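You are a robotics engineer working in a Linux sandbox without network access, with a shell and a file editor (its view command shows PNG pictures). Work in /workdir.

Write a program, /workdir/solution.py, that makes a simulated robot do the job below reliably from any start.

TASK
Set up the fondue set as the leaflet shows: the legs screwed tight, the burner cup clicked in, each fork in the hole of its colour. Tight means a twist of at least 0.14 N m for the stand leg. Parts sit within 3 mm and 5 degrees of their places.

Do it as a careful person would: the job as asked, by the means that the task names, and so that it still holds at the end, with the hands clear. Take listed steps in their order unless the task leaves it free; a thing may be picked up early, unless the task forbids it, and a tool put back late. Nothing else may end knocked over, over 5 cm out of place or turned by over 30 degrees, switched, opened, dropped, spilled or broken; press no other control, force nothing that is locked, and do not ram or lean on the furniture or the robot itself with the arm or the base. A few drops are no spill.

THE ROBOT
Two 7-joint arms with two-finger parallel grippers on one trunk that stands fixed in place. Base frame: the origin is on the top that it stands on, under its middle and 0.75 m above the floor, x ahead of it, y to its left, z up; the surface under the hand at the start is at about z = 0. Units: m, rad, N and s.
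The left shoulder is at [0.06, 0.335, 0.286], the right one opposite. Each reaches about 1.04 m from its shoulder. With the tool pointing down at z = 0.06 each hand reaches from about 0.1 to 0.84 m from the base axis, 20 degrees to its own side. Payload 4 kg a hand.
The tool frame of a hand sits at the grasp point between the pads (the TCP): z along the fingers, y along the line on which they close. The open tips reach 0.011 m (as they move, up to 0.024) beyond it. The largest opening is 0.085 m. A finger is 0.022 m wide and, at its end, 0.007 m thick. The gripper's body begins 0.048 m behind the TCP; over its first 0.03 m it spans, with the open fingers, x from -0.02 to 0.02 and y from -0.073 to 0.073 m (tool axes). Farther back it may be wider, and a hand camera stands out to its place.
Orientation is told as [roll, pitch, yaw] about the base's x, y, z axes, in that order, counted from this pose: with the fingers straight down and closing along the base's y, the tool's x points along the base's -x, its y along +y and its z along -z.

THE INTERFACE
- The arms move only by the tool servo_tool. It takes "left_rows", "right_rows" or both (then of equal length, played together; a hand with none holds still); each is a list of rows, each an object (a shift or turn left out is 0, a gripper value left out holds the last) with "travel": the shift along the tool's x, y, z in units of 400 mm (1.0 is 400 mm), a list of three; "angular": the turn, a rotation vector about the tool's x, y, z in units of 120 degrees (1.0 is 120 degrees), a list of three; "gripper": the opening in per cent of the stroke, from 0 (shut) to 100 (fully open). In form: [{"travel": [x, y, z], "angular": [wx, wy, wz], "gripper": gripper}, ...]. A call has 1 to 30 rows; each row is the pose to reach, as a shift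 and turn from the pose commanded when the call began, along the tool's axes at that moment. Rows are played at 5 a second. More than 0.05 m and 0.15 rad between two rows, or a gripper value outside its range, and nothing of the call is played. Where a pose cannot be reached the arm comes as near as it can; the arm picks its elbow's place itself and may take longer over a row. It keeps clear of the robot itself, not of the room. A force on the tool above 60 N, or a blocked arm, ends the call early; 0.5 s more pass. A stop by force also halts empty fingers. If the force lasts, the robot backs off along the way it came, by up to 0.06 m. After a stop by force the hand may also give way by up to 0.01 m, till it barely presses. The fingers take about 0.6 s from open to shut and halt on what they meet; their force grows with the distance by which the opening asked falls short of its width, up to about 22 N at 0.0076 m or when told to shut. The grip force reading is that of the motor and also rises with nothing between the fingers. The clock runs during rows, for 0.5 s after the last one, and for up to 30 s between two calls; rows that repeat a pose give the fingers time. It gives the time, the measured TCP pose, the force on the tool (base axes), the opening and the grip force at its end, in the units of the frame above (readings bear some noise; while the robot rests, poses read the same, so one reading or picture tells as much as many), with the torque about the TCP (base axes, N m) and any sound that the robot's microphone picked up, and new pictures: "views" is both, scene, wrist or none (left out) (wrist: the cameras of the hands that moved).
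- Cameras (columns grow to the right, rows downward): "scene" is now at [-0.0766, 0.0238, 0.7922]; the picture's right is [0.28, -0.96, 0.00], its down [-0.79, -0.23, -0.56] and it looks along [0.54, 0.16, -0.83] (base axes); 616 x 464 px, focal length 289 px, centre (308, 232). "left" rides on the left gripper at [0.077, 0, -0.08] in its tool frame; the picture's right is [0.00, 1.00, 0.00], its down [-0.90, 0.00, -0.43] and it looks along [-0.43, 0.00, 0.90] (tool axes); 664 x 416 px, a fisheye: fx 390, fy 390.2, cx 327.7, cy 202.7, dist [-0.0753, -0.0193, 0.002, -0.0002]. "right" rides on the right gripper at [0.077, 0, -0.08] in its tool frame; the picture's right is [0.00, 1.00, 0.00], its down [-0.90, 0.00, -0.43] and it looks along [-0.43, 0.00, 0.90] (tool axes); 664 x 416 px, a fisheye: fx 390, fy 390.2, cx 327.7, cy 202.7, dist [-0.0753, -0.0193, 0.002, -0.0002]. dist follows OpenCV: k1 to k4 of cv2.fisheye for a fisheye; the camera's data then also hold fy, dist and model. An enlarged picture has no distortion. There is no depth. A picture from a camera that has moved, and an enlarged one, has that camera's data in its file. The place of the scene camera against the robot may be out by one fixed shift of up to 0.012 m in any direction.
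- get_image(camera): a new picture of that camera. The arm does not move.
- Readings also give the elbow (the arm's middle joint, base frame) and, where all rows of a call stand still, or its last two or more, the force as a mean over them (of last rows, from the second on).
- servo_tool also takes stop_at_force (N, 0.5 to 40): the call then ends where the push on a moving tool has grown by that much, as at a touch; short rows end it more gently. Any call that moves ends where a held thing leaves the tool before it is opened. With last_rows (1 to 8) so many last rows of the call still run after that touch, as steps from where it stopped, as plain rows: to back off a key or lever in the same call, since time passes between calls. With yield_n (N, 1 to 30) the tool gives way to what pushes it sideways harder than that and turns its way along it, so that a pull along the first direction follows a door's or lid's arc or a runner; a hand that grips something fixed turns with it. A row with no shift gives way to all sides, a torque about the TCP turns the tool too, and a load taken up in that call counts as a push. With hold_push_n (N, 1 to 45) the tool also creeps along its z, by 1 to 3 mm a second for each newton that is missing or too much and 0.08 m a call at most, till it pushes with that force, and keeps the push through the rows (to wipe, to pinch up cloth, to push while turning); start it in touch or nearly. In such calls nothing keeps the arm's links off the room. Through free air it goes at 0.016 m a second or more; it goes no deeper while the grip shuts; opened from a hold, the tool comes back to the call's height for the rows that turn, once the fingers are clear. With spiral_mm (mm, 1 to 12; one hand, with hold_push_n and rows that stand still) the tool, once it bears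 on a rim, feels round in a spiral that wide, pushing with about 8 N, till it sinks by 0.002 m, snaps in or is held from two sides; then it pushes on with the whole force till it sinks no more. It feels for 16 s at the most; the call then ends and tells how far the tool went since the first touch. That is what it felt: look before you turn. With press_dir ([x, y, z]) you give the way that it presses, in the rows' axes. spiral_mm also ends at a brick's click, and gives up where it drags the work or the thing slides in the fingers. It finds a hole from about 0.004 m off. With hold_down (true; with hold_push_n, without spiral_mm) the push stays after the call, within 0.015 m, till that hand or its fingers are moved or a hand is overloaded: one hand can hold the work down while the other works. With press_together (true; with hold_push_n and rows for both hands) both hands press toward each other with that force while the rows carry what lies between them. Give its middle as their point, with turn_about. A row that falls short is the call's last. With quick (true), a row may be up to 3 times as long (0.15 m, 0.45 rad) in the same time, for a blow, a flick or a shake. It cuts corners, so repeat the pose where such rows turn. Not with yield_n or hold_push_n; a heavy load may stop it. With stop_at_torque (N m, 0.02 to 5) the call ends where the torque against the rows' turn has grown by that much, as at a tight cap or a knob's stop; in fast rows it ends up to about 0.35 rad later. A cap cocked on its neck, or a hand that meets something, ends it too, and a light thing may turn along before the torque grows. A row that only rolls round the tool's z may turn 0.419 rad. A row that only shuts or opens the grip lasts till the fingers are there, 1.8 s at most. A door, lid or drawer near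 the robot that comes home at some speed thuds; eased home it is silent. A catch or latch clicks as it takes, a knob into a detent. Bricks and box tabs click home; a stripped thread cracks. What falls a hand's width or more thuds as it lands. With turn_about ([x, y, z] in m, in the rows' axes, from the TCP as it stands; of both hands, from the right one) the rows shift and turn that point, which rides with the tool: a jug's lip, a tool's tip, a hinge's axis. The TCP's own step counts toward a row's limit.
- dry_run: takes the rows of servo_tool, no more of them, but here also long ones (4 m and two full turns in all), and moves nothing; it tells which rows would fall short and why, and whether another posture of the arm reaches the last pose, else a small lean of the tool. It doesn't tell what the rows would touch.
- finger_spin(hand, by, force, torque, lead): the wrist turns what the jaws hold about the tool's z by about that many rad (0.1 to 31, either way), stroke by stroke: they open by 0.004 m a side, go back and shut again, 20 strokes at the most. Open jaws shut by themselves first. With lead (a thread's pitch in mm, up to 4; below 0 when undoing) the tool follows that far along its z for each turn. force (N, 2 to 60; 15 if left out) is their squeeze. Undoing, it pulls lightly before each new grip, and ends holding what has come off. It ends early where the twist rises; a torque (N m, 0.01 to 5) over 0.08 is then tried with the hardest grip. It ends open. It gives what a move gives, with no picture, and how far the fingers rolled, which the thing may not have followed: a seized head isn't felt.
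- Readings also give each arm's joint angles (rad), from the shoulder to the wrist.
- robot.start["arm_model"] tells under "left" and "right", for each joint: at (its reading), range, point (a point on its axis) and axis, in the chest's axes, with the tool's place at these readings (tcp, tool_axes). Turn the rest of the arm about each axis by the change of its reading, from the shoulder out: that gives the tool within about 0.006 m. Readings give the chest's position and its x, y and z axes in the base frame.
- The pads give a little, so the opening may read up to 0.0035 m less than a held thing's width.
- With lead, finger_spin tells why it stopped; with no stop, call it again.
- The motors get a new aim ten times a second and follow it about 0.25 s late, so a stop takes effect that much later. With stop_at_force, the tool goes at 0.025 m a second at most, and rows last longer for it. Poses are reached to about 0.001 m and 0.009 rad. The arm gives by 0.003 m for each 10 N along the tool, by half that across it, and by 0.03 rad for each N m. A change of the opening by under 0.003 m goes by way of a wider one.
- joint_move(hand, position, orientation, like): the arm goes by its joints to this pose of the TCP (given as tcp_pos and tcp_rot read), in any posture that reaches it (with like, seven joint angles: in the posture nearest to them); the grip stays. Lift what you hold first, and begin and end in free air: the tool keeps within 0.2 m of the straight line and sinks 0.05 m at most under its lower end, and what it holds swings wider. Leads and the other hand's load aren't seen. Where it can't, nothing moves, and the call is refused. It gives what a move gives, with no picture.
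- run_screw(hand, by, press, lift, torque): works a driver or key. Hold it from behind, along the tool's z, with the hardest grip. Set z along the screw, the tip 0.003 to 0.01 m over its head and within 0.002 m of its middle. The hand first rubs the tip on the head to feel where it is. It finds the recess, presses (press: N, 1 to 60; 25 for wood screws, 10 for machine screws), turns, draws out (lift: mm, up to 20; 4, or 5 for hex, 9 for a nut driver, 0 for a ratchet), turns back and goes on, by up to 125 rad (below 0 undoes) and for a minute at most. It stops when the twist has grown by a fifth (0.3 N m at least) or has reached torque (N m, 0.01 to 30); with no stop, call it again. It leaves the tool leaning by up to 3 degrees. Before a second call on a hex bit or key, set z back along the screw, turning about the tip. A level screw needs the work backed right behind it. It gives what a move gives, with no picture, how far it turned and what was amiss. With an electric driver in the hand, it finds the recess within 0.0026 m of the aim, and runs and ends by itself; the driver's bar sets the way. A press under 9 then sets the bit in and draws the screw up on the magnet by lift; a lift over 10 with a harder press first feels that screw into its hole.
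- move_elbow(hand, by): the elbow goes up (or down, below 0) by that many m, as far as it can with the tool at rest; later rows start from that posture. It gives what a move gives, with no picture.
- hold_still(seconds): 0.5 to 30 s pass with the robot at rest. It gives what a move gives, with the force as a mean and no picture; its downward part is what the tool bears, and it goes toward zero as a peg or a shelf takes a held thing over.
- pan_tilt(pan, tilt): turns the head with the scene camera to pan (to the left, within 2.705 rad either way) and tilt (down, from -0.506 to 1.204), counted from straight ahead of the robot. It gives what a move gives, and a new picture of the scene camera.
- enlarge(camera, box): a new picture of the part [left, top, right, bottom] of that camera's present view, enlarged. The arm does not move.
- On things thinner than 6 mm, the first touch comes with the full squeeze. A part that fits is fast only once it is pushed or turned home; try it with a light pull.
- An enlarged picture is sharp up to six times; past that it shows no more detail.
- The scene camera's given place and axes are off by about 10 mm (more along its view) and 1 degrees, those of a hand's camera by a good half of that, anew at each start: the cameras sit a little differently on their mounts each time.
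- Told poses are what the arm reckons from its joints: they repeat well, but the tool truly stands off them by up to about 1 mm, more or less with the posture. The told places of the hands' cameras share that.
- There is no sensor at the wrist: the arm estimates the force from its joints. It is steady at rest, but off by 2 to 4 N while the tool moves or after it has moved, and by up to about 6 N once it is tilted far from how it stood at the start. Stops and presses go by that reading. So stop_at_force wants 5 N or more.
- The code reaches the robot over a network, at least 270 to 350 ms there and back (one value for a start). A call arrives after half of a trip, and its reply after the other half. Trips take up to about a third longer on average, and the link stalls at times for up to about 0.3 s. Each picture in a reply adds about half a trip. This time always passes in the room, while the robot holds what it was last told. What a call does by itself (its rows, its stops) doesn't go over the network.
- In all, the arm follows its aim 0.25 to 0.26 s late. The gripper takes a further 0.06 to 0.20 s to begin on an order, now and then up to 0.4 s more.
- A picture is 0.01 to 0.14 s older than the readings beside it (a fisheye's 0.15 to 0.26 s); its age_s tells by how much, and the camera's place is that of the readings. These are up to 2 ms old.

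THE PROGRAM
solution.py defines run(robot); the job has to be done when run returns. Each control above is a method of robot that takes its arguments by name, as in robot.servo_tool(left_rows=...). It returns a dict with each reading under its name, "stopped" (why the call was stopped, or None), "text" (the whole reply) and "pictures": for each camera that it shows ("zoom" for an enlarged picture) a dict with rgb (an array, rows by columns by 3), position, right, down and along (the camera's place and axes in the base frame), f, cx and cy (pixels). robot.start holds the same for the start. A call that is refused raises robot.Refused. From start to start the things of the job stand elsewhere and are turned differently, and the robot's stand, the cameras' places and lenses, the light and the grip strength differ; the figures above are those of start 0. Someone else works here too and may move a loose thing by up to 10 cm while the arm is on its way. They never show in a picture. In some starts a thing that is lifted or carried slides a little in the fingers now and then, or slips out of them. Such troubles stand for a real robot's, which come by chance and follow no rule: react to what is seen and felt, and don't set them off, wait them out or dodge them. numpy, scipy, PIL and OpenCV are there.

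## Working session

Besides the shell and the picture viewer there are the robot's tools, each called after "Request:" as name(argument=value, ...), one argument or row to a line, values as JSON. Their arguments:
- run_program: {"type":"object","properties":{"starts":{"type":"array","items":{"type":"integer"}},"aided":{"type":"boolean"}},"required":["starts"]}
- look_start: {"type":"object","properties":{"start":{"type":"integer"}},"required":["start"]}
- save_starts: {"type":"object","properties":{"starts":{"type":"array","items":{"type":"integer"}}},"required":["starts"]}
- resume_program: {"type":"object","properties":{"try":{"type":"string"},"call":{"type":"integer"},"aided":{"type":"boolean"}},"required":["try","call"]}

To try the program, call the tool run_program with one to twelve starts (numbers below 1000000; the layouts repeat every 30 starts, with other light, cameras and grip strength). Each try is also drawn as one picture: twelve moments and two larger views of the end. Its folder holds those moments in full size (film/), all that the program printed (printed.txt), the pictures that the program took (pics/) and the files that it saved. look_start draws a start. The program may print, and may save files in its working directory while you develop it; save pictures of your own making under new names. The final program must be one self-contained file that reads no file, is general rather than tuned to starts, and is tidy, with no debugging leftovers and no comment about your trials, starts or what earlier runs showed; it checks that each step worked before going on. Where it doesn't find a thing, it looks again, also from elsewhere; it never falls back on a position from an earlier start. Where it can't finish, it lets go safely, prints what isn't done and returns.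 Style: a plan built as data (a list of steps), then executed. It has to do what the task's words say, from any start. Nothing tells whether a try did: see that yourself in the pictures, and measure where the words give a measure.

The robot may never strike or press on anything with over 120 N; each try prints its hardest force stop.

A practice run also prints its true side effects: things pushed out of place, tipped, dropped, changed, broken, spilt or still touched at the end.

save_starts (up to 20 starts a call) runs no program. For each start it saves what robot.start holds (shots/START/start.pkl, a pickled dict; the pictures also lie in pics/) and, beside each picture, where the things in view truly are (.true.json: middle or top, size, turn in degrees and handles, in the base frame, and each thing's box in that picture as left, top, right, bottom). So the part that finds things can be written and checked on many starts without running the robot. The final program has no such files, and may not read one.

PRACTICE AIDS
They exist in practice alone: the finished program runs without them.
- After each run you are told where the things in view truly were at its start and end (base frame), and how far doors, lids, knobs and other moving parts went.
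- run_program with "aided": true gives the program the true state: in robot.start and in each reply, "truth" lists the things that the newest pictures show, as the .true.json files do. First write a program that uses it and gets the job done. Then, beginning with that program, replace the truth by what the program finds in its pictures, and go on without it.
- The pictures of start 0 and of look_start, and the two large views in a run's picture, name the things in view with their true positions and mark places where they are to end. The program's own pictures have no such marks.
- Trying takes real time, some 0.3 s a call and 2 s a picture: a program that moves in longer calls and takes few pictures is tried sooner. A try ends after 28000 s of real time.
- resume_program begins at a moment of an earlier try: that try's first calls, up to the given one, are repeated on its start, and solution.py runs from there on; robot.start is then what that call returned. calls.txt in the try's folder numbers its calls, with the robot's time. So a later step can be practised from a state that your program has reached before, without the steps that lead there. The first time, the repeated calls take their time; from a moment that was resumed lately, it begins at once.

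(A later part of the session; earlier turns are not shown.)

```bash
cd /workdir; cat src/e_plan.py; cat src/h_run.py
```

```text
# ------------------------------------------------------------------------------ choosing grasps

TRAVEL_HEIGHT = 0.125   # what is carried stays above this, and so above every loose part
SLAB = box((-2, 2), (-2, 2), (-1, TRAVEL_HEIGHT - 0.025))
NIP = 0.85              # how far the hand swings round a leg to tighten it: from any flat of its foot to the next
TILTS = (0.0, 0.2, -0.2, 0.38, -0.38, 0.55, -0.55, 0.75, -0.75)
STEEP_TILTS = (0.66, -0.66, 0.88, -0.88, 1.02, -1.02, 1.15, -1.15, 1.3, -1.3)


@dataclass
class Choice:
    """A tool pose at a part, and the posture in which the hand waits near it."""
    cost: float
    hand: Hand
    tool: np.ndarray
    waiting: np.ndarray
    posture: np.ndarray
    hold: Hold = None


@dataclass
class Load:
    """A part in a hand, and its pose in the tool's axes."""
    hand: Hand
    part: Part
    hold: Hold
    held: np.ndarray

    def slipped(self):
        return self.hand.opening < self.hold.width / 2


def backed(tool, least=0.09):
    """The tool drawn back along its axis, to where its camera sees what it worked on."""
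    rise = max(-tool[2, 2], 0.5)
    return tool @ shift(z=-min(max(least, (TRAVEL_HEIGHT + 0.025 - tool[2, 3]) / rise), 0.24))


def between(a, b):
    return [frame(a[:3, 3] + k * (b[:3, 3] - a[:3, 3]), a[:3, :3]) for k in (0.12, 0.27, 0.45, 0.7, 1.0)]


def rise_from(kind, pose):
    """How far a part is lifted to be carried off, or held over its place."""
    lowest = kind.points(pose)[:, 2].min()
    return max(TRAVEL_HEIGHT + 0.015 - lowest, kind.depth + 0.035 if lean(pose) < 1 else 0)


def rate(hand, hold, tool, waiting, other, balls, obstacles):
    """Choices for a tool pose that is reached from one pose and left for another."""
    postures, costs = hand.options([waiting, tool, other], obstacles)
    if not len(costs):
        return []
    gap = 1.0
    for pose in [tool] + between(tool, waiting) + between(tool, other):
        gap = min(gap, obstacles.gaps(carried(pose, balls), 0.02).min())
        if gap < 0.001:
            return []
    costs = costs + 120 * max(0.014 - gap, 0)
    return [Choice(costs[k], hand, tool, waiting, postures[k], hold) for k in np.argsort(costs)[:8]]


def pick_choices(hand, part, hold, tool, obstacles):
    balls = gripper_balls(hold.width + hold.slack)
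    own = Obstacles(part.solids() + [TABLE])
    if min(own.gaps(carried(pose, balls)).min() for pose in [tool] + between(tool, backed(tool))[:2]) < 0.0008:
        return []
    return rate(hand, hold, tool, backed(tool), raised(tool, rise_from(part.kind, part.pose)), balls, obstacles)


def place_choices(hand, hold, tool, rise, obstacles):
    balls = gripper_balls(hold.loosened())
    if (carried(tool, balls) @ [0, 0, 1, -1]).min() < 0 or tool[2, 2] > -0.15:    # in the table, or nearly level
        return []
    return rate(hand, hold, tool, raised(tool, rise), backed(tool), balls, obstacles)


def effort(postures, other):
    """What it costs to go from each of some postures to another."""
    way = np.abs(np.asarray(postures) - other)
    return 0.12 * way.max(-1) + 0.1 * way[..., :6].sum(-1)


def strain(part, tool, righting):
    """What speaks against a grasp, by how the tool slants against the vertical and against the part's axis."""
    tilt, slant = np.arccos(np.clip(-tool[:3, 2] @ np.c_[Z, part.pose[:3, 2]], -1, 1))
    camera_under = tool[:3, 0] @ part.pose[:3, 2] < 0     # once the part is upright
    if part.kind in (LEG, *FORKS) and lean(part.pose) > 1:
        return 2.0 * abs(slant - 1.22) + 3.0 * abs(tool[2, 1]) + 3.0 * camera_under
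    return 5.0 * slant + 2.0 * camera_under if righting else 1.5 * (tilt + slant)


def ways_to_hold(part, goals):
    """The holds and tilts worth trying: more of them if the part has fallen, or is not yet to go on the board."""
    kind, fitting = part.kind, any(goal[2, 3] > 0.015 for goal in goals)
    usual = fitting and not part.fallen
    return product([kind.hold] if usual or (fitting and kind in FORKS) else [kind.hold, *kind.spares],
                   TILTS if usual else TILTS + STEEP_TILTS)


def best_carry(hand, part, goals, obstacles, banned, limit):
    """The cheapest grasp, under a cost limit, with which the hand can bring the part to one of some poses.
    With no poses given, it is the grasp that allows the part to be turned the farthest towards upright."""
    kind, best, known = part.kind, None, {}
    for hold, tool in ((hold, tool) for hold, tilt in ways_to_hold(part, goals) for tool in grasps(part, hold, tilt)):
        extra = strain(part, tool, not goals) + 3.0 * (hold is not kind.hold)
        if extra >= limit or any(hand is h and apart(tool, pose)[1] < 0.14 for h, pose in banned):
            continue
        picks = pick_choices(hand, part, hold, tool, obstacles)
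        if not picks or picks[0].cost + extra >= limit:
            continue
        places = [] if goals else [Choice(0.0, hand, tool, tool, hand.posture)]
        for end in goals:
            pose = end @ inverse(part.pose) @ tool
            key = hold.loosened(), (np.round(pose, 3) + 0.0).tobytes()
            if key not in known:
                known[key] = place_choices(hand, hold, pose, rise_from(kind, end), obstacles)
            places += known[key]
        if not places:
            continue
        postures, costs = np.array([c.posture for c in places]), np.array([c.cost for c in places])
        for pick in picks:
            pick.cost += extra + effort(hand.posture, pick.posture) + (costs + effort(postures, pick.posture)).min()
            if pick.cost < limit:
                best, limit = pick, pick.cost
    return best


def way_out(balls, rise, obstacles):
    """The least shift across the table after which some balls can be lifted past what is over them."""
    least = min(obstacles.gaps(balls).min(), 0) - 0.002
    for distance in (0.0, 0.02, 0.04, 0.07, 0.11, 0.16):
        for aside in np.unique(np.round(distance * spin(Z, around(36))[:, 0], 6), axis=0):
            way = np.vstack([np.linspace(0 * aside, aside, 30), np.linspace(aside, aside + rise * Z, 25)])
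            if all(obstacles.gaps(balls + np.r_[point, 0]).min() > least for point in way):
                return aside
    return np.zeros(3)


def cheapest(choices, usable=bool):
    ranked = sorted(filter(None, choices), key=lambda choice: choice.cost + effort(choice.hand.posture, choice.posture))
    return next(filter(usable, ranked), None)


def best_place(load, goals, obstacles):
    """The cheapest way for a hand to bring the part that it holds to one of some poses."""
    rise = rise_from(load.part.kind, goals[0])
    return cheapest([choice for goal in goals
                     for choice in place_choices(load.hand, load.hold, goal @ inverse(load.held), rise, obstacles)])


def approachable(hand, kind, pose, obstacles):
    """Whether a hand can come at a part from its top end, once the part has toppled from a pose."""
    spot = shift(*kind.points(pose).mean(0)[:2], 0.03) @ turn(Z, heading(pose[:, 2])) @ turn(Y, 0.75)
    tools = [spot @ turn(Z, roll) @ DOWN for roll in (0, math.pi)]
    balls = gripper_balls(kind.hold.loosened())
    return any(rate(hand, kind.hold, tool, backed(tool), raised(tool, 0.14), balls, obstacles) for tool in tools)


def best_spin(hand, part, obstacles):
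    """The cheapest grasp along the part's axis in which the arm has room for rolling both ways."""
    def usable(choice):
        postures = hand.options([choice.tool @ turn(Z, roll) for roll in (0, -1, 1)], obstacles)[0]
        return len(postures) and np.abs(postures - choice.posture).max(1).min() < 0.6

    hold = part.kind.hold
    return cheapest([choice for tool in grasps(part, hold, 0.0)
                     for choice in pick_choices(hand, part, hold, tool, obstacles)], usable)


def swung(part, tool):
    """The poses through which the tool passes as it swings round a leg."""
    return [part.pose @ turn(Z, -angle) @ inverse(part.pose) @ tool for angle in np.linspace(0, NIP, 6)]


def best_nip(hand, part, obstacles):
    """The cheapest slanting grasp of a leg's foot in which the hand has room to swing round the leg."""
    def usable(choice):
        way = swung(part, choice.tool)
        gaps = [obstacles.gaps(carried(pose, gripper_balls(FOOT.width + FOOT.slack))).min() for pose in way]
        return min(gaps) > 0.003 and hand.can_follow(choice.posture, [choice.waiting, *way], obstacles)

    return cheapest([choice for tilt in (0.52, -0.52, 0.7, -0.7) for tool in grasps(part, FOOT, tilt)
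                     for choice in pick_choices(hand, part, FOOT, tool, obstacles)], usable)


def best_view(hand, target, distance, solids, seen_from=()):
    """The cheapest pose from which the hand's camera sees a point, from a new side if it can."""
    obstacles, balls, choices = Obstacles(solids + [SLAB]), gripper_balls(STROKE), []
    for tilt in (0.0, 0.25, -0.25, 0.5, -0.5, 0.75, -0.75):
        for yaw in around(12):
            tool = shift(*target) @ turn(Z, yaw) @ turn(Y, tilt) @ DOWN @ shift(z=-distance)
            extra = 2.5 * abs(tilt) + sum(3 * max(1.6 - apart(tool, other)[1], 0) for other in seen_from)
            if choices and extra > choices[0].cost:
                continue
            postures, costs = hand.options([tool], obstacles)
            if not len(costs) or obstacles.gaps(carried(tool, balls)).min() < 0.025:
                continue
            eye = (tool @ hand.lens.mount.pose)[:3, 3]
            costs = costs + extra + effort(postures, hand.posture) + 4 * ~unhidden(target[None] + 0.03 * Z, eye, solids)
            choices.append(Choice(costs.min(), hand, tool, tool, postures[costs.argmin()]))
            choices.sort(key=lambda choice: choice.cost)
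    return choices[0] if choices else None


def resting(hand, obstacles):
    """A pose high over the arm's own side of the table, where it is out of the other's way."""
    choices = []
    for roll in around(4):
        tool = shift(0.5, hand.arm.shoulder[1], 0.68) @ turn(Y, -1.0) @ turn(Z, roll) @ DOWN
        choices += [Choice(cost, hand, tool, tool, posture) for posture, cost in zip(*hand.options([tool], obstacles))]
    return cheapest(choices)


# ------------------------------------------------------------------------------ the plan

PLAN = [
    Step(Job.survey, "find the board and the parts"),
    *[Step(action, f"{verb} the {nth} leg", f"{nth} leg", LEG, shift(*stud) @ shift(z=BOARD_TOP))
      for nth, stud in zip(("first", "second", "third"), STUDS)
      for action, verb in ((Job.stand, "put on"), (Job.screw, "screw down"), (Job.tighten, "tighten"))],
    Step(Job.click, "click the burner cup in", "burner cup", CUP, shift(z=BOARD_TOP)),
    Step(Job.fit, "put the fuel tin into the cup", "fuel tin", TIN, shift(z=0.022)),
    Step(Job.fit, "put the damper on the tin", "damper", DAMPER, shift(z=0.053)),
    Step(Job.fit, "put the pot ring on the legs", "pot ring", RING, shift(z=0.098)),
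    Step(Job.fit, "put the pot on the ring", "pot", POT, shift(z=0.105) @ turn(Z, math.radians(110))),
    Step(Job.fit, "put the crock into the pot", "crock", CROCK, shift(z=0.12)),
    Step(Job.fit, "put the lid on", "lid", LID, shift(z=0.172)),
    *[Step(Job.plant, f"put the {kind.name} into its hole", kind.name, kind, shift(z=HOLDER_TOP - kind.depth))
      for kind in FORKS],
    Step(Job.inspect, "look the set over"),
    Step(Job.withdraw, "clear the hands away"),
]


def run(robot):
    cv2.setNumThreads(1)
    job = Job(robot, PLAN)
    for done, step in enumerate(PLAN):
        try:
            job.do(step)
        except Hopeless as reason:
            job.give_up()
            print(f"Stopped: {reason}. Not done: " + "; ".join(step.text for step in PLAN[done:]) + ".")
            return
    print("The fondue set is set up.")
```

```bash
cd /workdir; cat src/f_bench.py
```

```text
# ------------------------------------------------------------------------------ what is on the table

class Bench:
    """Where the board, the leaflet and the parts are known to be."""

    def __init__(self, parts):
        self.board, self.leaflet = Part("board", BOARD), Part("leaflet", LEAFLET)
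        self.parts, self.room = parts, []
        self.holes = {}     # for each kind of fork, the place of its hole on the board
        self.spent = []     # where forks have lain, and their rack may still be

    def solids(self, *without):
        things = [self.board, self.leaflet, *self.parts]
        rack = self.spent if any(part.fallen for part in self.parts) else []
        return STAND + rack + [solid for thing in things if thing not in without for solid in thing.solids()]

    def lost(self):
        return [part for part in self.parts if part.pose is None]

    def sighting(self, picture, part, body):
        outline = part.kind.outline + part.kind.underside if part.fallen else part.kind.outline
        return Sighting(picture, outline, body, part.kind.solids, self.solids(part) + picture.fingers)

    def best_fit(self, picture, part, starts, spans, step):
        """The pose, shifted from one of some starts along the spans, whose edges fit best."""
        shifts, fits = lattice(step, *spans), []
        for start in starts:
            scores = self.sighting(picture, part, lambda: start).scores(shifts, step)
            fits.append((scores.max(), shift(*shifts[scores.argmax()]) @ start))
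        return max(fits, key=lambda fit: fit[0])[1]

    def find_board(self, picture):
        """Find the board and the leaflet behind it in a picture of the head's camera."""
        starts = [shift(0.4, y) @ turn(Z, yaw) for y in (-0.3, 0, 0.3) for yaw in np.arange(-0.3, 0.31, 0.1)]
        board = Guess(self.best_fit(picture, self.board, starts, (0.18 * X, 0.16 * Y), 0.006), FLAT)
        sighting = self.sighting(picture, self.board, lambda: board.pose)
        refine([sighting], [board, picture.lens.mount], (5, 4, 3, 3, 2, 2))
        if sighting.support() < 0.7:
            return False
        self.board.pose, self.room = board.pose, room(board.pose)
        starts = [board.pose @ shift(0.14, -0.03) @ turn(Z, yaw) for yaw in np.arange(-0.12, 0.13, 0.03)]
        leaflet = Guess(self.best_fit(picture, self.leaflet, starts, (0.04 * X, 0.14 * Y), 0.004), FLAT)
        sighting = self.sighting(picture, self.leaflet, lambda: leaflet.pose)
        refine([sighting], [leaflet], (4, 3, 2, 2))
        self.leaflet.pose = leaflet.pose
        return sighting.support() > 0.5

    def calibrate(self, pictures):
        """Fit the hands' cameras to their own fingers and to the board, and the board with them."""
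        sightings, mounts = [], {picture.lens.mount: picture.lens.mount.values.copy() for picture in pictures}
        for picture in pictures:
            fingers = Sighting(picture, finger_outline(picture.opening), lambda tool=picture.carrier: tool)
            if not picture.lens.mount.values.any():
                shifts = lattice(0.0012, 0.011 * X, 0.011 * Y, 0.011 * Z)
                scores = fingers.scores(shifts @ picture.carrier[:3, :3].T, 0.0012)
                picture.lens.mount.values[:3] = -shifts[scores.argmax()]
                refine([fingers], [picture.lens.mount], (6, 6, 4, 3, 2, 2))
            sightings.append(fingers)
        starts = [self.board.pose @ turn(Z, yaw) for yaw in np.arange(-0.06, 0.07, 0.02)]
        board = Guess(self.best_fit(pictures[-1], self.board, starts, (0.05 * X, 0.05 * Y), 0.002), FLAT)
        sightings += [self.sighting(picture, self.board, lambda: board.pose) for picture in pictures]
        refine(sightings, [board, *mounts], (10, 8, 6, 4, 3, 2, 2))
        if min(sighting.support() for sighting in sightings) < 0.48:
            for mount, values in mounts.items():
                mount.values = values
            return False
        self.leaflet.pose = board.pose @ inverse(self.board.pose) @ self.leaflet.pose
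        self.board.pose, self.room = board.pose, room(board.pose)
        return True

    def read_holes(self, pictures):
        """Tell by the holes' colours which fork goes where; False if the pictures leave it in doubt."""
        for picture in pictures:
            self.take_white(picture)
        discs = apply(self.board.pose, np.array(HOLES)[:, None] + dots(10, 1000 * HOLDER_TOP, count=16))
        paints = [fork.rests[0].paint[0] for fork in FORKS]
        shares = np.max([[picture.share(paint, discs) for paint in paints] for picture in pictures], axis=0)
        forks, holes = linear_sum_assignment(shares, maximize=True)
        self.holes = {FORKS[k]: HOLES[hole] for k, hole in zip(forks, holes)}
        return np.sort(shares[forks, holes])[1] > 0.6

    def move_board(self, pose):
        """The board has been seen at a pose; what is fitted to it goes along."""
        pose = shift(*pose[:2, 3]) @ turn(Z, heading(pose[:, 0]))
        for part in self.parts:
            if part.fitted:
                part.pose = pose @ inverse(self.board.pose) @ part.pose
        self.board.pose = pose

    def track_board(self, pictures):
        """The board's pose as these pictures show it, or None if they show that it is gone."""
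        known, found, best = self.board.pose, None, 0.45
        if len(self.sighting(pictures[0], self.board, lambda: known).rows) < 40:
            return known
        for span, step, swing, doubt in ((0, 0.002, 0, 0), (0.016, 0.002, 0.06, 0.03), (0.11, 0.004, 0.3, 0.15)):
            starts = [known @ turn(Z, yaw) for yaw in np.arange(-swing, swing + 0.01, 0.03)]
            start = self.best_fit(pictures[0], self.board, starts, (span * X, span * Y), step)
            board = Guess(start, (0.003, 0.003, 0.0007, 0.002, 0.002, 0.01))
            sightings = [self.sighting(picture, self.board, lambda: board.pose) for picture in pictures]
            refine(sightings, [board], (8, 6, 4, 3, 2))
            if (support := sightings[0].support() - doubt) > best:
                found, best = board.pose, support
            if best > 0.68:
                break
        if found is not None:
            self.move_board(found)
        return found

    # -- loose parts

    def table(self, picture, step):
        """Points of the table top and the board that lie in the picture, near enough to make things out."""
        points = apply(self.board.pose, [-0.07, -0.0425, 0]) + lattice(step, 0.38 * X, 0.6 * Y)
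        on_board = (np.abs(apply(inverse(self.board.pose), points)[:, :2] - [0, -0.0425]) < [0.108, 0.142]).all(1)
        points[on_board, 2] = BOARD_TOP
        near = np.linalg.norm(points - picture.pose[:3, 3], axis=1) < 1.9e-3 * picture.focal
        return points[near & picture.holds(picture.spots(points))]

    def take_white(self, picture):
        """Learn from the bare table how the picture's camera shows colours."""
        points = self.table(picture, 0.02)
        points = points[(points[:, 2] < 0.01) & unhidden(points, picture.pose[:3, 3], self.solids() + picture.fingers)]
        if len(points) > 100 or picture.lens.wood is None:
            picture.lens.wood = np.median(sample(picture.rgb, picture.spots(points)[None])[0], 0).astype(np.float32)

    def candidates(self, picture, part, count=4):
        """Poses on the table at which the picture shows the part's colours, each with its odds."""
        kind, others, found = part.kind, self.solids(part), []
        table = self.table(picture, 0.004)
        if part.lost_at is None:
            table = table[table[:, 2] < 0.01]
        for rest in kind.rests[:1 if part.lost_at is None else None]:
            core = apply(rest.pose, rest.paint[0].points)
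            places = table[picture.share(rest.paint[0], table[:, None] + core) > 0.55]
            if not len(places):
                continue
            middles = places + core.mean(0)
            places = places[(Obstacles(others).gaps(np.c_[middles, np.zeros(len(middles))]) > 0.003)
                            & unhidden(middles, picture.pose[:3, 3], others + picture.fingers)]
            period = kind.period if lean(rest.pose) < 1 else 2 * math.pi
            poses = [turn(Z, yaw) @ rest.pose for yaw in np.arange(0, period + 0.01, 0.08)]
            scores = np.array([np.prod([picture.share(paint, places[:, None] + apply(pose, paint.points))
                                        for paint in rest.paint], axis=0) for pose in poses])
            best = scores.max(0)
            for k in peaks(places, best, 0.025, count):
                plateau = (best > 0.85 * best[k]) & (np.linalg.norm(places - places[k], axis=1) < 0.025)
                k = np.linalg.norm(places - places[plateau].mean(0), axis=1).argmin()
                yaws = np.flatnonzero(scores[:, k] >= best[k])
                odds = 1.0 if rest is kind.rests[0] else 0.85
                found.append((best[k], odds, shift(*places[k]) @ poses[yaws[len(yaws) // 2]]))
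        found.sort(key=lambda entry: -entry[0])
        return [(odds, pose) for score, odds, pose in found[:count] if score > max(0.2, 0.6 * found[0][0])]

    def lay(self, pictures, part, start, spreads, pivot, reaches):
        guess = Guess(start, spreads, pivot)
        sightings = [self.sighting(picture, part, lambda: guess.pose) for picture in pictures]
        refine(sightings, [guess], reaches)
        return max(sighting.support() for sighting in sightings), guess.pose

    def fit(self, pictures, part, start, spreads, pivot=None, reaches=(20, 16, 12, 9, 6, 4, 3, 2)):
        """Lay a part's outline on some pictures. Returns how well it fits (0 to 1), and the part's pose."""
        fits = [self.lay(pictures, part, start, spreads, pivot, reaches)]
        if part.kind is RING and 0.3 < fits[0][0] < 0.8:    # its hoop may fit while its eyes do not
            turned = [fits[0][1] @ turn(Z, yaw) for yaw in np.arange(-THIRD / 2, THIRD / 2, 0.02)]
            start = self.best_fit(pictures[0], part, turned, (0.002 * X, 0.002 * Y), 0.001)
            fits.append(self.lay(pictures, part, start, spreads, pivot, NEAR))
        return max(fits, key=lambda fit: fit[0])

    def judge(self, picture, part, start, at_rest=True):
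        """How sure the picture makes it (0 to 1) that the part is near a pose, and where."""
        middle = shift(*apply(start, [0, 0, part.kind.hold.low]))
        yaws = (0, -0.025, 0.025, -0.05, 0.05) if lean(start) > 1 else (0,)
        starts = [middle @ turn(Z, yaw) @ inverse(middle) @ start for yaw in yaws]
        pose = self.best_fit(picture, part, starts, (0.01 * X, 0.01 * Y), 0.002)
        shares = [self.sighting(picture, part, lambda: pose).shown()]
        if shares[0] < 0.3:
            return 0.0, start
        support, pose = self.fit([picture], part, pose, FLAT, reaches=NEAR)
        if part.kind.marks and support > 0.3:
            if (marked := read_marks([picture], part.kind.marks, pose)) is None:
                shares.append(0.55)
            elif (other := self.fit([picture], part, marked, FLAT, reaches=NEAR))[0] > support - part.kind.marks.weight:
                support, pose = other
        if at_rest and start[2, 3] < 0.04:
            shares += [picture.share(paint, apply(pose, paint.points)) for paint in part.kind.rest_like(start).paint]
        return support * np.prod(np.minimum(np.array(shares) / 0.7, 1)), pose

    def search(self, picture, parts):
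        """Look for some parts in a picture, the large ones first, and keep the surest finds."""
        self.take_white(picture)
        for part in sorted(parts, key=lambda part: (-part.kind.bulk(), part.sure)):
            for odds, start in self.candidates(picture, part):
                sure, pose = self.judge(picture, part, start)
                if odds * sure > max(part.sure, 0.55):
                    part.sure, part.pose = odds * sure, pose

    def review(self, picture, wanted):
        """Check that a wanted part, and the loose ones in full view, are still in their places."""
        self.take_white(picture)
        for part in self.parts:
            if part.pose is None or (part.fitted and part is not wanted):
                continue
            near = np.linalg.norm(part.middle() - picture.pose[:3, 3]) < 0.4
            if part is wanted or (near and self.sighting(picture, part, lambda: part.pose).shown() > 0.85):
                sure, pose = self.judge(picture, part, part.pose, not part.fallen)
                if sure > 0.4:
                    part.sure, part.pose = sure, pose
                elif part is wanted or sure < 0.25:
                    part.lose()
        self.search(picture, [part for part in self.parts
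                              if not part.fallen and (part.pose is None or (part is wanted and part.kind in FORKS))])

    def pinpoint(self, picture, part):
        """Measure a part from close by; False if it is not where it was."""
        free = part.fallen or lean(part.pose) > 1
        spreads = (0.002, 0.002, 0.002, 0.01, 0.01, 0.02) if free else (0.002, 0.002, 0, 0, 0, 0.02)
        support, pose = self.fit([picture], part, part.pose, spreads, shift(*part.middle()))
        if support > 0.4:
            part.pose = pose
        return support > 0.4

    # -- parts that have fallen

    def tumbles(self, pictures, part, near, step=0.004):
        """Poses round a point at which all pictures show the part's colour, each with shifts that do as well."""
        core, counts = part.kind.core, np.array([85, 85, 57])
        grid = (np.moveaxis(np.indices(counts), 0, -1) - counts // 2 * [1, 1, 0]) * step + near
        hull = np.mean([picture.share(core, grid[..., None, :]) for picture in pictures], axis=0) ** 2
        hull[hull > 0.3] *= Obstacles(self.solids(part)).gaps(np.c_[grid[hull > 0.3], 0 * hull[hull > 0.3]]) > -0.001
        hull = np.uint8(250 / len(core.points) * hull * (1 - 0.7 * uniform_filter(hull, 25)))
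        hull[..., -1] = 0
        poses = [turn(Z, k * 2.4) @ turn(X, math.acos(height)) @ shift(*-core.points.mean(0))
                 for k, height in enumerate(np.linspace(-1, 1, 260))]
        maps = []
        for pose in poses:
            offsets = np.round(apply(pose, core.points) / step).astype(int)
            maps.append(sum(np.roll(hull, -offset, (0, 1, 2)) for offset in offsets))
            maps[-1][..., :max(round(-part.kind.points(pose)[:, 2].min() / step) - 1, 0)] = 0
        grid, maps = grid.reshape(-1, 3), np.reshape(maps, (len(poses), -1))
        best = maps.max(0)
        for peak in peaks(grid, best, 0.04, 4):
            close = np.flatnonzero(np.linalg.norm(grid - grid[peak], axis=1) < 0.03)
            for pose, scores in zip(poses, maps[:, close]):
                if scores.max() > max(0.8 * best[peak], 0.6 * best.max(), 90):
                    places = grid[close[scores > 0.8 * scores.max()]]
                    yield shift(*places.mean(0)) @ pose, places - places.mean(0)

    def weigh(self, pictures, part, start):
        """How well a part that rests near some pose fits two of the pictures at least, how many of its edges
        they should show, and its pose."""
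        spreads = 0.004, 0.004, 0.004, 0.1, 0.1, 0.1
        pose = self.fit(pictures, part, start, spreads, shift(*part.kind.points(start).mean(0)), (8, 6, 5, 4, 3, 2))[1]
        if part.kind.marks and (marked := read_marks(pictures, part.kind.marks, pose)) is not None:
            pose = marked
        elif part.kind.period:
            starts = [pose @ turn(Z, angle) for angle in np.arange(0, part.kind.period, 0.05)]
            pose = self.best_fit(pictures[0], part, starts, (), 0.002)
        pose = self.fit(pictures, part, pose, spreads, shift(*part.kind.points(pose).mean(0)), NEAR)[1]
        sightings = [self.sighting(picture, part, lambda: pose) for picture in pictures]
        supports = sorted(sighting.support() * min(sighting.shown() / 0.5, 1) for sighting in sightings)
        gap = Obstacles(self.solids(part, self.leaflet) + [TABLE]).gaps(carried(pose, part.kind.balls())).min()
        return np.mean(supports[-2:]) - 30 * max(-gap - 0.003, 0), sum(len(s.rows) for s in sightings), pose

    def locate(self, pictures, part, near):
        """Look for a part that may rest any way and on anything, in pictures from several sides of a point."""
        fits = []
        for start, shifts in self.tumbles(pictures, part, near):
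            scores = sum(self.sighting(picture, part, lambda: start).scores(shifts, 0.004) for picture in pictures)
            fits.append((scores.max(), shift(*shifts[scores.argmax()]) @ start))
        starts = [pose for _, pose in sorted(fits, key=lambda fit: -fit[0])[:24]]
        starts += [] if part.pose is None else [part.pose]
        fits = [fit for start in starts if (fit := self.weigh(pictures, part, start))[0] > 0.6]
        part.sure, _, part.pose = max(fits, key=lambda fit: (fit[0] - 0.5) * fit[1], default=(0.0, 0, None))

    # -- parts in the hand and in their places

    def in_hand(self, pictures, part, held):
        """The pose of a held part in the tool's axes, or None if the pictures do not show it."""
        pads, start = pictures[0].carrier @ shift(z=0.012), pictures[0].carrier @ held
        spreads = 0.002, 0.0005, 0.002, 0.02, 0.03, 0.02
        for searched in (False, True):
            support, pose = self.fit(pictures, part, start, spreads, pads)
            if support > 0.5:
                turned = [pose @ turn(Z, yaw) for yaw in (-0.045, 0.045) if part.kind.marks and part.kind.period]
                fits = [(support + 0.03, pose)] + [self.fit(pictures, part, other, spreads, pads) for other in turned]
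                return inverse(pictures[0].carrier) @ max(fits, key=lambda fit: fit[0])[1]
            if not searched:
                starts = [pads @ turn(Y, angle) @ inverse(pads) @ start for angle in np.arange(-0.6, 0.61, 0.04)]
                start = self.best_fit(pictures[0], part, starts, 0.03 * pads[:3, [0, 2]].T, 0.0015)
        return None

    def sits(self, pictures, part, place, leeway):
        """Whether the pictures show the part in its place on the board. Its pose is set as they show it."""
        board = self.track_board(pictures)
        if board is None:
            raise Setback("the board is not where it was")
        kind, spreads = part.kind, (0.002, 0.002, 0.0015, 0.03, 0.03, 0.05)
        start = goal = kind.turned_like(board @ place, part.pose)
        part.fitted = False
        for searched in (False, True):
            support, pose = self.fit(pictures, part, start, spreads)
            if support > 0.5 and kind.marks and kind.period:
                if (marked := read_marks(pictures, kind.marks, pose)) is None:
                    return False
                support, pose = self.fit(pictures, part, marked, spreads)
            if support > 0.5:
                distance, angle = apart(pose, kind.turned_like(goal, pose))
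                part.sure, part.fitted = 1.0, distance < leeway and angle < 0.06
                part.pose = kind.turned_like(self.board.pose @ place, goal) if part.fitted else pose
                break
            if not searched:
                starts = [raised(goal, height) @ turn(Z, yaw) for height in (0, 0.005, 0.01, 0.015)
                          for yaw in (np.arange(-0.3, 0.31, 0.06) if kind.period else [0])]
                start = self.best_fit(pictures[0], part, starts, (0.015 * X, 0.015 * Y), 0.0015)
        return part.fitted
```

```bash
cd /workdir; sed -n 1,300p src/g_job.py
```

```text
# ------------------------------------------------------------------------------ the job

@dataclass
class Step:
    action: Callable
    text: str
    part: str = None
    kind: Kind = None
    place: np.ndarray = None    # in the board's frame; for a fork, from its hole


THREAD_PITCH, THREAD_LENGTH = 0.001, 0.004
NIP_GRIP = 27       # N; so gripped, a leg's foot prises the fingers apart at 0.3 to 0.5 N m, which spares the thread
FULL_SQUEEZE = 0.0076   # how far the opening asked falls short of a thing's width at the hardest grip
TOUCH, KNOCK = 7, 12    # N; the forces that end a move that is meant to touch, and one that is not
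SURVEY = [(0.47, 0.38), (0.16, 0.4), (0.16, 0.12)]     # x, and y out from the board's middle


class Job:
    def __init__(self, robot, plan):
        self.link = Link(robot)
        self.hands = [Hand(self.link, name) for name in ("left", "right")]
        eye = camera_pose(robot.start["pictures"]["scene"])
        self.head = Lens(self.link, "scene", eye, [0.01, 0.01, 0.02] + [0.012] * 3)
        self.steps = [step for step in plan if step.part]
        self.parts = {step.part: Part(step.part, step.kind) for step in self.steps}
        self.bench = Bench(list(self.parts.values()))
        self.parked = {hand: resting(hand, Obstacles([MAST])) for hand in self.hands}
        self.load, self.banned, self.rolled = None, [], 0.0

    # -- getting about

    def other(self, hand):
        return self.hands[hand is self.hands[0]]

    def solids(self, hand, *without, planning=True):
        """What is in a hand's way; for planning, the other arm is taken to be parked."""
        other = self.other(hand)
        arm = other.solids(self.parked[other].posture if planning else other.posture)
        return self.bench.solids(*without) + self.bench.room + [MAST] + arm

    def obstacles(self, hand, *without):
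        return Obstacles(self.solids(hand, *without))

    def route(self, choice):
        hand, load = choice.hand, self.load
        balls, without = gripper_balls(hand.opening), []
        if load and load.hand is hand:
            balls, without = np.vstack([balls, carried(load.held, load.part.kind.balls())]), [load.part]
        solids = self.solids(hand, *without, planning=False) + [SLAB, TABLE]
        goal = hand.arm.settle(choice.posture, choice.waiting)
        return hand.route(goal, balls, solids, 0.02) or hand.route(goal, balls, solids, 0.008)

    def travel(self, choice):
        hand = choice.hand
        if np.abs(hand.posture - choice.posture).max() < 0.25 and apart(hand.pose, choice.waiting)[0] < 0.02:
            hand.go(choice.waiting)
        elif way := self.route(choice):
            for posture in way:
                hand.swing(posture)
        else:
            raise Setback(f"no free way for the {hand.name} hand")

    def park(self, hand):
        if np.linalg.norm(hand.pose[:3, 3] - self.parked[hand].tool[:3, 3]) > 0.02:
            self.parked[hand] = resting(hand, Obstacles(self.bench.room + [MAST]))
            self.travel(self.parked[hand])

    def bring(self, choice):
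        self.park(self.other(choice.hand))
        self.travel(choice)

    def view(self, hands, target, distance, seen_from):
        """A picture of the table round a point, from a side from which it has not been seen."""
        choices = [best_view(hand, target, distance, self.solids(hand), seen_from) for hand in hands]
        choice = min(filter(None, choices), key=lambda choice: choice.cost, default=None)
        if choice is None:
            return None
        self.bring(choice)
        seen_from.append(choice.tool)
        return choice.hand.look_wide()

    # -- finding things

    def find_board(self):
        """Find the board with the head's camera; if need be, move the arms away and turn the head."""
        data = self.link.robot.start["pictures"]["scene"]
        for pan in (0.0, 0.35, -0.35, None):
            if self.bench.find_board(Picture(data, self.head, camera_pose(data))):
                return
            if pan is None:
                raise Setback("the board and the leaflet were not found")
            for hand in self.hands:
                self.park(hand)
            data = self.link.call("pan_tilt", pan=pan, tilt=0.95)["pictures"]["scene"]

    def survey(self, step):
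        """Find the board, fit the hands' cameras to it, and look the table over for the parts."""
        self.find_board()
        pictures = []
        for hand, side in zip(self.hands, (1, -1)):
            hand.grip(0.05)
            seen_from, fits = [], 0
            while fits < 2:
                if len(seen_from) == 5:
                    raise Setback(f"the {hand.name} camera does not show the board clearly")
                picture = self.view([hand], apply(self.bench.board.pose, [0, -0.04, 0.02]), 0.24, seen_from)
                if picture is None:
                    raise Setback(f"the {hand.name} hand cannot get over the board")
                if self.bench.calibrate(pictures + [picture]):
                    pictures.append(picture)
                    fits += 1
            hand.grip(STROKE)
            for picture in pictures[-2:]:
                self.bench.search(picture, self.unsure())
            for target in self.lookouts(side):
                if picture := self.unsure() and self.view([hand], target, 0.33, []):
                    self.bench.search(picture, self.unsure())
        seen_from, holder = [], apply(self.bench.board.pose, np.mean(HOLES, axis=0) + HOLDER_TOP * Z)
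        while not self.bench.read_holes(pictures):
            pictures.append(len(seen_from) < 3 and self.view(self.hands, holder, 0.13, seen_from))
            if not pictures[-1]:
                raise Setback("the colours of the holes cannot be made out")
        for part in self.bench.lost():
            part.lost_at = self.bench.board.pose[:3, 3]
        self.find_lost()

    def unsure(self):
        return [part for part in self.bench.parts if part.sure < 0.75]

    def lookouts(self, side):
        return [np.array([x, self.bench.board.pose[1, 3] - 0.04 + side * y, 0]) for x, y in SURVEY]

    def look_for(self, parts, target, distance, seen_from):
        """Look for some parts round a point; for those that have fallen, from several sides."""
        fallen = [part for part in parts if part.fallen]
        pictures = [picture for _ in range(3 if fallen else 1)
                    if (picture := self.view(self.hands, target, distance, seen_from))]
        for picture in pictures:
            self.bench.search(picture, parts)
        for part in fallen if len(pictures) > 1 else ():
            self.bench.locate(pictures, part, target)

    def find_lost(self):
        """Look for each part whose place is not known: where it last was, then everywhere."""
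        seen_from = {}
        for distance in (0.28, 0.33, 0.2):
            targets = [part.lost_at for part in self.bench.lost()] * 2
            for target in targets + [apply(self.bench.board.pose, [0, -0.04, 0]), *self.lookouts(1), *self.lookouts(-1)]:
                if self.bench.lost():
                    self.look_for(self.bench.lost(), target, distance, seen_from.setdefault(tuple(target), []))
            for part in self.bench.lost():
                part.fallen = True
        if self.bench.lost():
            raise Hopeless(f"the {self.bench.lost()[0].name} was not found")

    def check_board(self):
        """Look at the board from above, in case that it has been moved."""
        seen_from = []
        for distance in (0.26, 0.3, 0.34):
            picture = self.view(self.hands, apply(self.bench.board.pose, [0, -0.04, 0.04]), distance, seen_from)
            if picture and self.bench.track_board([picture]) is not None:
                return
        raise Hopeless("the board was not found again")

    # -- taking hold

    def choose_carry(self, part, goals):
        """The best grasp by either hand; of parts that are alike, one that has fallen is taken, or the handiest."""
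        best, handiest, limit = None, part, 20 if goals else 40
        twins = [twin for twin in self.bench.parts if twin.kind is part.kind and not twin.fitted] or [part]
        for twin in [twin for twin in twins if twin.fallen] or twins:
            for hand in sorted(self.hands, key=lambda hand: np.linalg.norm(hand.pose[:3, 3] - twin.middle())):
                if choice := best_carry(hand, twin, goals, self.obstacles(hand, twin), self.banned, limit):
                    best, handiest, limit = choice, twin, choice.cost
        part.pose, handiest.pose = handiest.pose, part.pose
        part.fallen, handiest.fallen = handiest.fallen, part.fallen
        return best

    def reach(self, part, choose):
        """Bring open fingers round a part, by the grasp that choose() gives. Returns the hand and its hold."""
        for _ in range(6):
            self.find_lost()
            choice = choose()
            if choice is None:
                self.banned.clear()
                raise Awkward(f"no way was found to take hold of the {part.name}")
            hand, hold, planned = choice.hand, choice.hold, part.pose
            if part.fallen:     # should it not work from this side, the next attempt takes another
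                self.banned.append((hand, choice.tool))
            hand.grip(hold.width + hold.slack)
            self.bring(choice)
            if part.fitted:
                self.bench.track_board([hand.look_wide()])
            else:
                self.bench.review(hand.look_wide(), part)
            if self.bench.lost():
                continue
            part.pose = part.kind.turned_like(part.pose, planned)
            grasp = inverse(planned) @ choice.tool
            distance, angle = apart(part.pose, planned)
            if distance > 0.01 or angle > 0.1:
                continue
            if not pick_choices(hand, part, hold, part.pose @ grasp, self.obstacles(hand, part)):
                continue
            points = part.kind.points(inverse(grasp))
            clear = fingertip(hold.width) - points[np.abs(points[:, 0]) < 0.02, 2].min() + 0.01
            hand.go(part.pose @ grasp @ shift(z=-clear), 0.015)
            if not self.bench.pinpoint(hand.look(part.kind.points(part.pose)), part) and not part.fitted:
                hand.go(choice.waiting)
                continue
            tool = part.pose @ grasp
            hand.go(tool @ shift(z=-clear))
            if not hand.ease(tool, 9):
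                self.banned.append((hand, tool))
                raise Setback(f"the fingers met something on their way to the {part.name}")
            hand.steady(tool)
            return hand, hold
        raise Setback(f"the {part.name} does not stay where it is seen")

    def clasp(self, part, choose):
        """Close the fingers on a part."""
        hand, hold = self.reach(part, choose)
        tool = hand.pose
        hand.grip(0)
        if not -0.003 < hand.opening - hold.width < (0.006 if part.fallen else 0.003):
            self.banned.append((hand, tool))
            if hand.opening < hold.width / 2:
                part.lose()
            hand.grip(hold.width + hold.slack)
            raise Setback(f"the fingers did not close on the {part.name}")
        return Load(hand, part, hold, inverse(hand.pose) @ part.pose)

    def take(self, part, goals):
        """Take hold of a part so that it can be brought to one of the poses that goals() gives."""
        self.load = self.clasp(part, lambda: self.choose_carry(part, goals()))
        return self.load.hand

    def pick(self, part, goals):
        """Take hold of a part and lift it."""
        hand = self.take(part, goals)
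        tool, rise = hand.pose, rise_from(part.kind, part.pose)
        way = [raised(tool, 0.015)]
        if part.fallen:
            balls = np.vstack([carried(part.pose, part.kind.balls()), carried(tool, gripper_balls(hand.opening))])
            aside = way_out(balls + [0, 0, 0.003, 0], rise, self.obstacles(hand, part))
            way = [raised(tool, 0.003), raised(shift(*aside) @ tool, 0.003), raised(shift(*aside) @ tool, rise)]
        elif part.kind in FORKS:
            self.bench.spent += part.solids()[len(part.kind.solids):]
        part.pose = None
        came = all(hand.ease(pose, KNOCK) for pose in way)
        self.check_hold()
        if not came:
            self.banned.append((hand, tool))
            hand.ease(frame([*hand.pose[:2, 3], tool[2, 3]], tool[:3, :3]), TOUCH)
            self.let_go()
            raise Setback(f"the {part.name} does not come up")
        hand.go(raised(way[-1], tool[2, 3] + rise - way[-1][2, 3]), 0.015)
        self.check_hold()

    def check_hold(self):
        if self.load.slipped():
            raise Setback(f"the {self.load.part.name} has slipped from the fingers")

    # -- putting down

    def look_in_hand(self, points=()):
        """Measure the held part anew. Returns the pictures, which also show the given points."""
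        load = self.load
        hand, part = load.hand, load.part
        self.check_hold()
        pictures = [hand.look_wide(), hand.look(np.vstack([part.kind.points(hand.pose @ load.held), *points]))]
        held = self.bench.in_hand(pictures, part, load.held)
        if held is None:
            raise Setback(f"the {part.name} is not seen in the fingers as it was taken")
        load.held = held
        for picture in pictures:
            picture.fingers += [solid.at(hand.pose @ held) for solid in part.kind.solids]
        return pictures

    def aim(self, place):
        """Look at the held part and the board together. Returns the tool pose that seats the part."""
        load = self.load
        kind, seat = load.part.kind, self.bench.board.pose @ place
        near = np.linalg.norm((load.hand.pose @ load.held - seat)[:3, 3]) < kind.depth + 0.02
        for _ in range(2):
            board = self.bench.track_board(self.look_in_hand(apply(seat, dots(15, 1000 * kind.depth)) if near else []))
            if board is not None:
                return kind.turned_like(board @ place, load.hand.pose @ load.held) @ inverse(load.held)
            self.link.call("hold_still", seconds=0.5)
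        raise Setback("the board is not where it was")

    def carry_over(self, place):
        """Bring the held part over its place. Returns the tool pose that seats it."""
        load = self.load
        hand, kind = load.hand, load.part.kind
        for _ in range(4):
            choice = best_place(load, kind.turns(self.bench.board.pose @ place), self.obstacles(hand))
```

```bash
cd /workdir; sed -n 301,600p src/g_job.py
```

```text
            if choice is None:
                raise Setback(f"the {load.part.name} cannot be put in as it is held")
            self.bring(choice)
            tool = self.aim(place)
            distance, angle = apart(tool, choice.tool)
            if distance < 0.006 and angle < 0.08:
                return tool
        raise Setback(f"the {load.part.name} keeps moving in the fingers")

    def lower(self, tool, step=0.002):
        """Lower the held part till it touches. Returns how far over the given pose the tool then is."""
        hand = self.load.hand
        hand.slide(raised(hand.pose, tool[2, 3] - hand.pose[2, 3] - 0.01), step, stop_at_force=TOUCH)
        return hand.pose[2, 3] - tool[2, 3]

    def insert(self, place):
        """Put the held part into its place; if it lands on the rim, look again, or feel for the place."""
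        hand, kind = self.load.hand, self.load.part.kind
        tool, hover = self.carry_over(place), kind.depth + 0.008
        step = 0.002 if kind.depth < 0.03 else 0.004
        for attempt in range(4):
            for _ in range(3):
                if not hand.ease(raised(tool, hover), KNOCK):
                    raise Setback(f"the {self.load.part.name} met something over its place")
                before, tool = tool, self.aim(place)
                if apart(tool, before)[0] < 0.0015:
                    break
            hand.steady(raised(tool, hover))
            short = self.lower(tool, step)
            if short > kind.play and (attempt or kind in FORKS):
                hand.rows([{}] * 5, hold_push_n=8, spiral_mm=4, press_dir=(-hand.pose[2, :3]).tolist())
                short = self.lower(tool, step)
            self.check_hold()
            if -0.007 < short < kind.play or not hand.ease(raised(hand.pose, hover - short), KNOCK):
                return
        raise Setback(f"the {self.load.part.name} does not go into its place")

    def let_go(self):
        """Open the fingers a little and draw them away from the part that they held."""
        load, self.load = self.load, None
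        hand = load.hand
        load.part.pose, load.part.sure = hand.pose @ load.held, 0.0
        hand.grip(load.hold.loosened())
        hand.go(backed(hand.pose), 0.012)
        return hand

    def confirm(self, hand, part, place, leeway=0.003):
        """Make sure that a part sits in its place; if it does not seem to, look from other sides too."""
        points, seen_from = part.kind.points(part.pose), [hand.pose]
        picture, part.fallen = hand.look_wide(), False
        while picture and not self.bench.sits([picture, hand.look(points)], part, place, leeway):
            picture = len(seen_from) < 3 and self.view([hand], points.mean(0), 0.17, seen_from)
        if not part.fitted:
            if not part.sure:
                part.lose(fallen=True)
            raise Setback(f"the {part.name} does not sit in its place")

    def free_places(self, kind, rest):
        """For each free spot of the table, the handiest first, the poses in which a part may rest there."""
        bench = self.bench
        spots = apply(bench.board.pose, [-0.07, -0.04, 0]) + lattice(0.04, 0.2 * X, 0.5 * Y)
        size = np.linalg.norm(kind.points(rest)[:, :2], axis=1).max()
        obstacles = Obstacles(bench.solids() + bench.room + bench.spent)
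        gaps = obstacles.gaps(np.c_[spots + 0.01 * Z, np.full(len(spots), size)], 0.08)
        reaches = np.min([np.linalg.norm(spots[:, :2] - hand.arm.shoulder[:2], axis=1) for hand in self.hands], axis=0)
        costs = 2 * np.abs(reaches - 0.38) + 0.3 * np.linalg.norm(spots - bench.board.pose[:3, 3], axis=1) - 5 * gaps
        return [[shift(*spots[k]) @ turn(Z, yaw) @ rest for yaw in around(12)]
                for k in np.argsort(costs)[:60] if gaps[k] > 0.01]

    def choose_spot(self):
        """How to put the held part down on the table: as it rests, or else as nearly so as the hand can turn it."""
        load = self.load
        kind, obstacles = load.part.kind, {hand: self.obstacles(hand) for hand in self.hands}
        tipped = [kind.laid(turn(axis, tilt) @ DOWN @ load.held)
                  for axis in (Y, X) for tilt in np.arange(-1.2, 1.21, 0.08)]
        for rest in [kind.on_table(), *sorted(tipped, key=lambda pose: abs(lean(pose) - lean(kind.on_table())))]:
            for goals in self.free_places(kind, rest):
                goals = [goal for goal in goals if lean(goal) < 0.1
                         or any(approachable(hand, kind, goal, obstacles[hand]) for hand in self.hands)]
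                if goals and (choice := best_place(load, goals, obstacles[load.hand])) and self.route(choice):
                    return choice
        raise Hopeless(f"there is no free spot for the {load.part.name}")

    def set_aside(self):
        """Put the held part down on a free spot of the table."""
        load = self.load
        for _ in range(3):
            choice, held = self.choose_spot(), load.held
            self.bring(choice)
            with suppress(Setback):
                self.look_in_hand()
            if apart(held, load.held)[1] < 0.1:
                break
        self.check_hold()
        load.hand.go(raised(choice.tool, 0.05))
        self.lower(raised(choice.tool, -0.004), 0.003)
        self.let_go()
        part, rest = load.part, load.part.kind.on_table()
        part.fallen = np.abs((choice.tool @ held - rest)[2]).max() > 0.001 or apart(held, load.held)[1] > 0.1
        part.pose = choice.tool @ held
        part.lost_at = part.middle() * [1, 1, 0]
        if part.fallen:
            part.lose()

    # -- the steps' actions

    def place(self, step):
        return shift(*self.bench.holes.get(step.kind, np.zeros(3))) @ step.place

    def relay(self, part):
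        """Move a part to where it is easier to take."""
        try:
            self.pick(part, lambda: sum(self.free_places(part.kind, part.kind.on_table())[:24:4], []))
        except Awkward:
            self.pick(part, list)
        self.set_aside()

    def put(self, part, place):
        """Bring a part to a place on the board, and keep hold of it."""
        part.fitted = False
        for _ in range(3):
            with suppress(Awkward):
                self.pick(part, lambda: part.kind.turns(self.bench.board.pose @ place))
                self.insert(place)
                return
            self.relay(part)
        raise Setback(f"the {part.name} is still awkward to take")

    def fit(self, step):
        """Put a part into its place."""
        part = self.parts[step.part]
        self.put(part, step.place)
        self.confirm(self.let_go(), part, step.place)

    def plant(self, step):
        """Put a fork into its hole. One that hangs in the hole is not drawn out, as its tines would catch."""
        part, place = self.parts[step.part], self.place(step)
        self.find_lost()
        if lean(part.pose) < 0.3 and np.linalg.norm((part.pose - self.bench.board.pose @ place)[:2, 3]) < 0.02:
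            hand = self.take(part, lambda: [part.pose])
            self.lower(raised(hand.pose, place[2, 3] - part.pose[2, 3]))
        else:
            self.put(part, place)
        self.confirm(self.let_go(), part, place, 0.005)

    def click(self, step):
        """Put a part in and press it till it clicks."""
        part = self.parts[step.part]
        self.link.heard.clear()
        self.put(part, step.place)
        hand = self.load.hand
        for force in (15, 30):
            if "snap" not in self.link.heard:
                hand.rows([{}] * 8, hold_push_n=force, press_dir=(-hand.pose[2, :3]).tolist())
        clicked = "snap" in self.link.heard
        self.confirm(self.let_go(), part, step.place)
        if not clicked:
            raise Setback(f"the {part.name} did not click")

    def stand(self, step):
        """Stand a leg on its stud."""
        part, place = self.parts[step.part], raised(step.place, THREAD_LENGTH)
        self.put(part, place)
        self.confirm(self.let_go(), part, place, 0.005)
        self.rolled = 0.0

    def on_stud(self, step):
        """Whether a step's leg stands on its stud, screwed down or not."""
        self.find_lost()
        part = self.parts[step.part]
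        part.fitted = apart(part.pose, self.bench.board.pose @ step.place)[0] < 0.008 and lean(part.pose) < 0.2
        return part.fitted

    def cheapest_grasp(self, best, part):
        return cheapest([best(hand, part, self.obstacles(hand, part)) for hand in self.hands])

    def screw(self, step):
        """Spin a leg down its thread, till the twist rises or it has had more than all its turns."""
        part, turns = self.parts[step.part], 2 * math.pi * THREAD_LENGTH / THREAD_PITCH
        if not self.on_stud(step):
            self.stand(step)
        hand = self.clasp(part, lambda: self.cheapest_grasp(best_spin, part)).hand
        for _ in range(8):
            reply = self.link.call("finger_spin", hand=hand.name, by=float(np.clip(turns + 6 - self.rolled, 3, 31)),
                                   force=22, torque=0.2, lead=1000 * THREAD_PITCH)
            self.rolled += reply["fingers rolled"]
            if self.rolled > turns + (-1 if reply["stopped"] else 5):
                break
        hand.go(backed(hand.pose), 0.012)
        self.rolled = min(self.rolled, turns) - 2 * math.pi     # a repeated step gives it one more turn at least
        self.confirm(hand, part, step.place)

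    def nip(self, hand, part, squeeze):
        """Grip a leg's foot and swing round it. True if the leg stood fast, and so prised the fingers apart."""
        way = swung(part, hand.pose)
        hand.grip(FOOT.width - squeeze)
        openings = [hand.opening]
        for before, after in zip(way, way[1:]):
            hand.nudge(inverse(before) @ after)
            openings.append(hand.opening)
        hand.grip(FOOT.width + FOOT.slack)
        hand.nudge(inverse(way[-1]) @ way[0])
        return (openings - np.minimum.accumulate(openings)).max() > 0.0007

    def tighten(self, step):
        """Turn a leg by its foot, on whose flats the fingers act as a spanner, till it has stood fast twice."""
        part = self.parts[step.part]
        if not self.on_stud(step):
            self.screw(step)
        hand = self.clasp(part, lambda: self.cheapest_grasp(best_nip, part)).hand
        squeeze, fast = FULL_SQUEEZE * NIP_GRIP / float(hand.reading("grasp_force")), 0
        hand.grip(FOOT.width + FOOT.slack)
        for _ in range(5):
            if fast < 2:
                fast += self.nip(hand, part, squeeze)
        hand.go(backed(hand.pose), 0.012)
        self.confirm(hand, part, step.place)
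        if fast < 2:
            raise Setback(f"the {part.name} did not come tight")

    def inspect(self, step):
        """Look the set over from several sides, and put back what has left its place."""
        doubtful, seen_from = [done for done in self.steps if done.kind in (LID, *FORKS)], []
        while doubtful and len(seen_from) < 4:
            picture = self.view(self.hands, apply(self.bench.board.pose, [0, -0.09, 0.15]), 0.17, seen_from)
            if picture is None:
                break
            doubtful = [done for done in doubtful
                        if not self.bench.sits([picture], self.parts[done.part], self.place(done), 0.005)]
        for done in doubtful:
            print(f"The {done.part} has left its place.")
            self.do(done)

    def withdraw(self, step=None):
        """Clear both hands away."""
        for hand in self.hands:
            self.park(hand)

    # -- when something has gone wrong

    def recover(self):
        """Get back to empty hands in free air."""
        if load := self.load:
            hand, part = load.hand, load.part
            hand.grip(0)
            pose = hand.pose @ load.held
            if load.slipped():
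                part.pose, self.load = pose, None
                part.lose(fallen=True)
            elif hand.ease(raised(hand.pose, max(rise_from(part.kind, pose), 0)), KNOCK):
                self.set_aside()
            else:
                self.let_go()
        for hand in self.hands:
            gap = self.obstacles(hand).gaps(carried(hand.pose, gripper_balls(hand.opening))).min()
            if hand.pose[2, 3] < TRAVEL_HEIGHT + 0.02 or gap < 0.015:
                hand.ease(backed(hand.pose), 15)

    def do(self, step):
        """Carry a step out; after a setback, begin it anew."""
        for attempt in range(8):
            try:
                if attempt:
                    self.recover()
                    if attempt > 1 and self.bench.holes:
                        self.check_board()
                step.action(self, step)
                self.banned.clear()
                return
            except Setback as setback:
                print(f"Setback ({step.text}): {setback}.")
        raise Hopeless("it failed too often")

    def give_up(self):
        """Put down what is held, on a free spot or else right where it is, and clear the hands away."""
        with suppress(Setback, Hopeless):
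            self.recover()
        with suppress(Setback):
            if self.load:
                self.lower(shift(), 0.004)
                self.let_go()
            self.withdraw()
```

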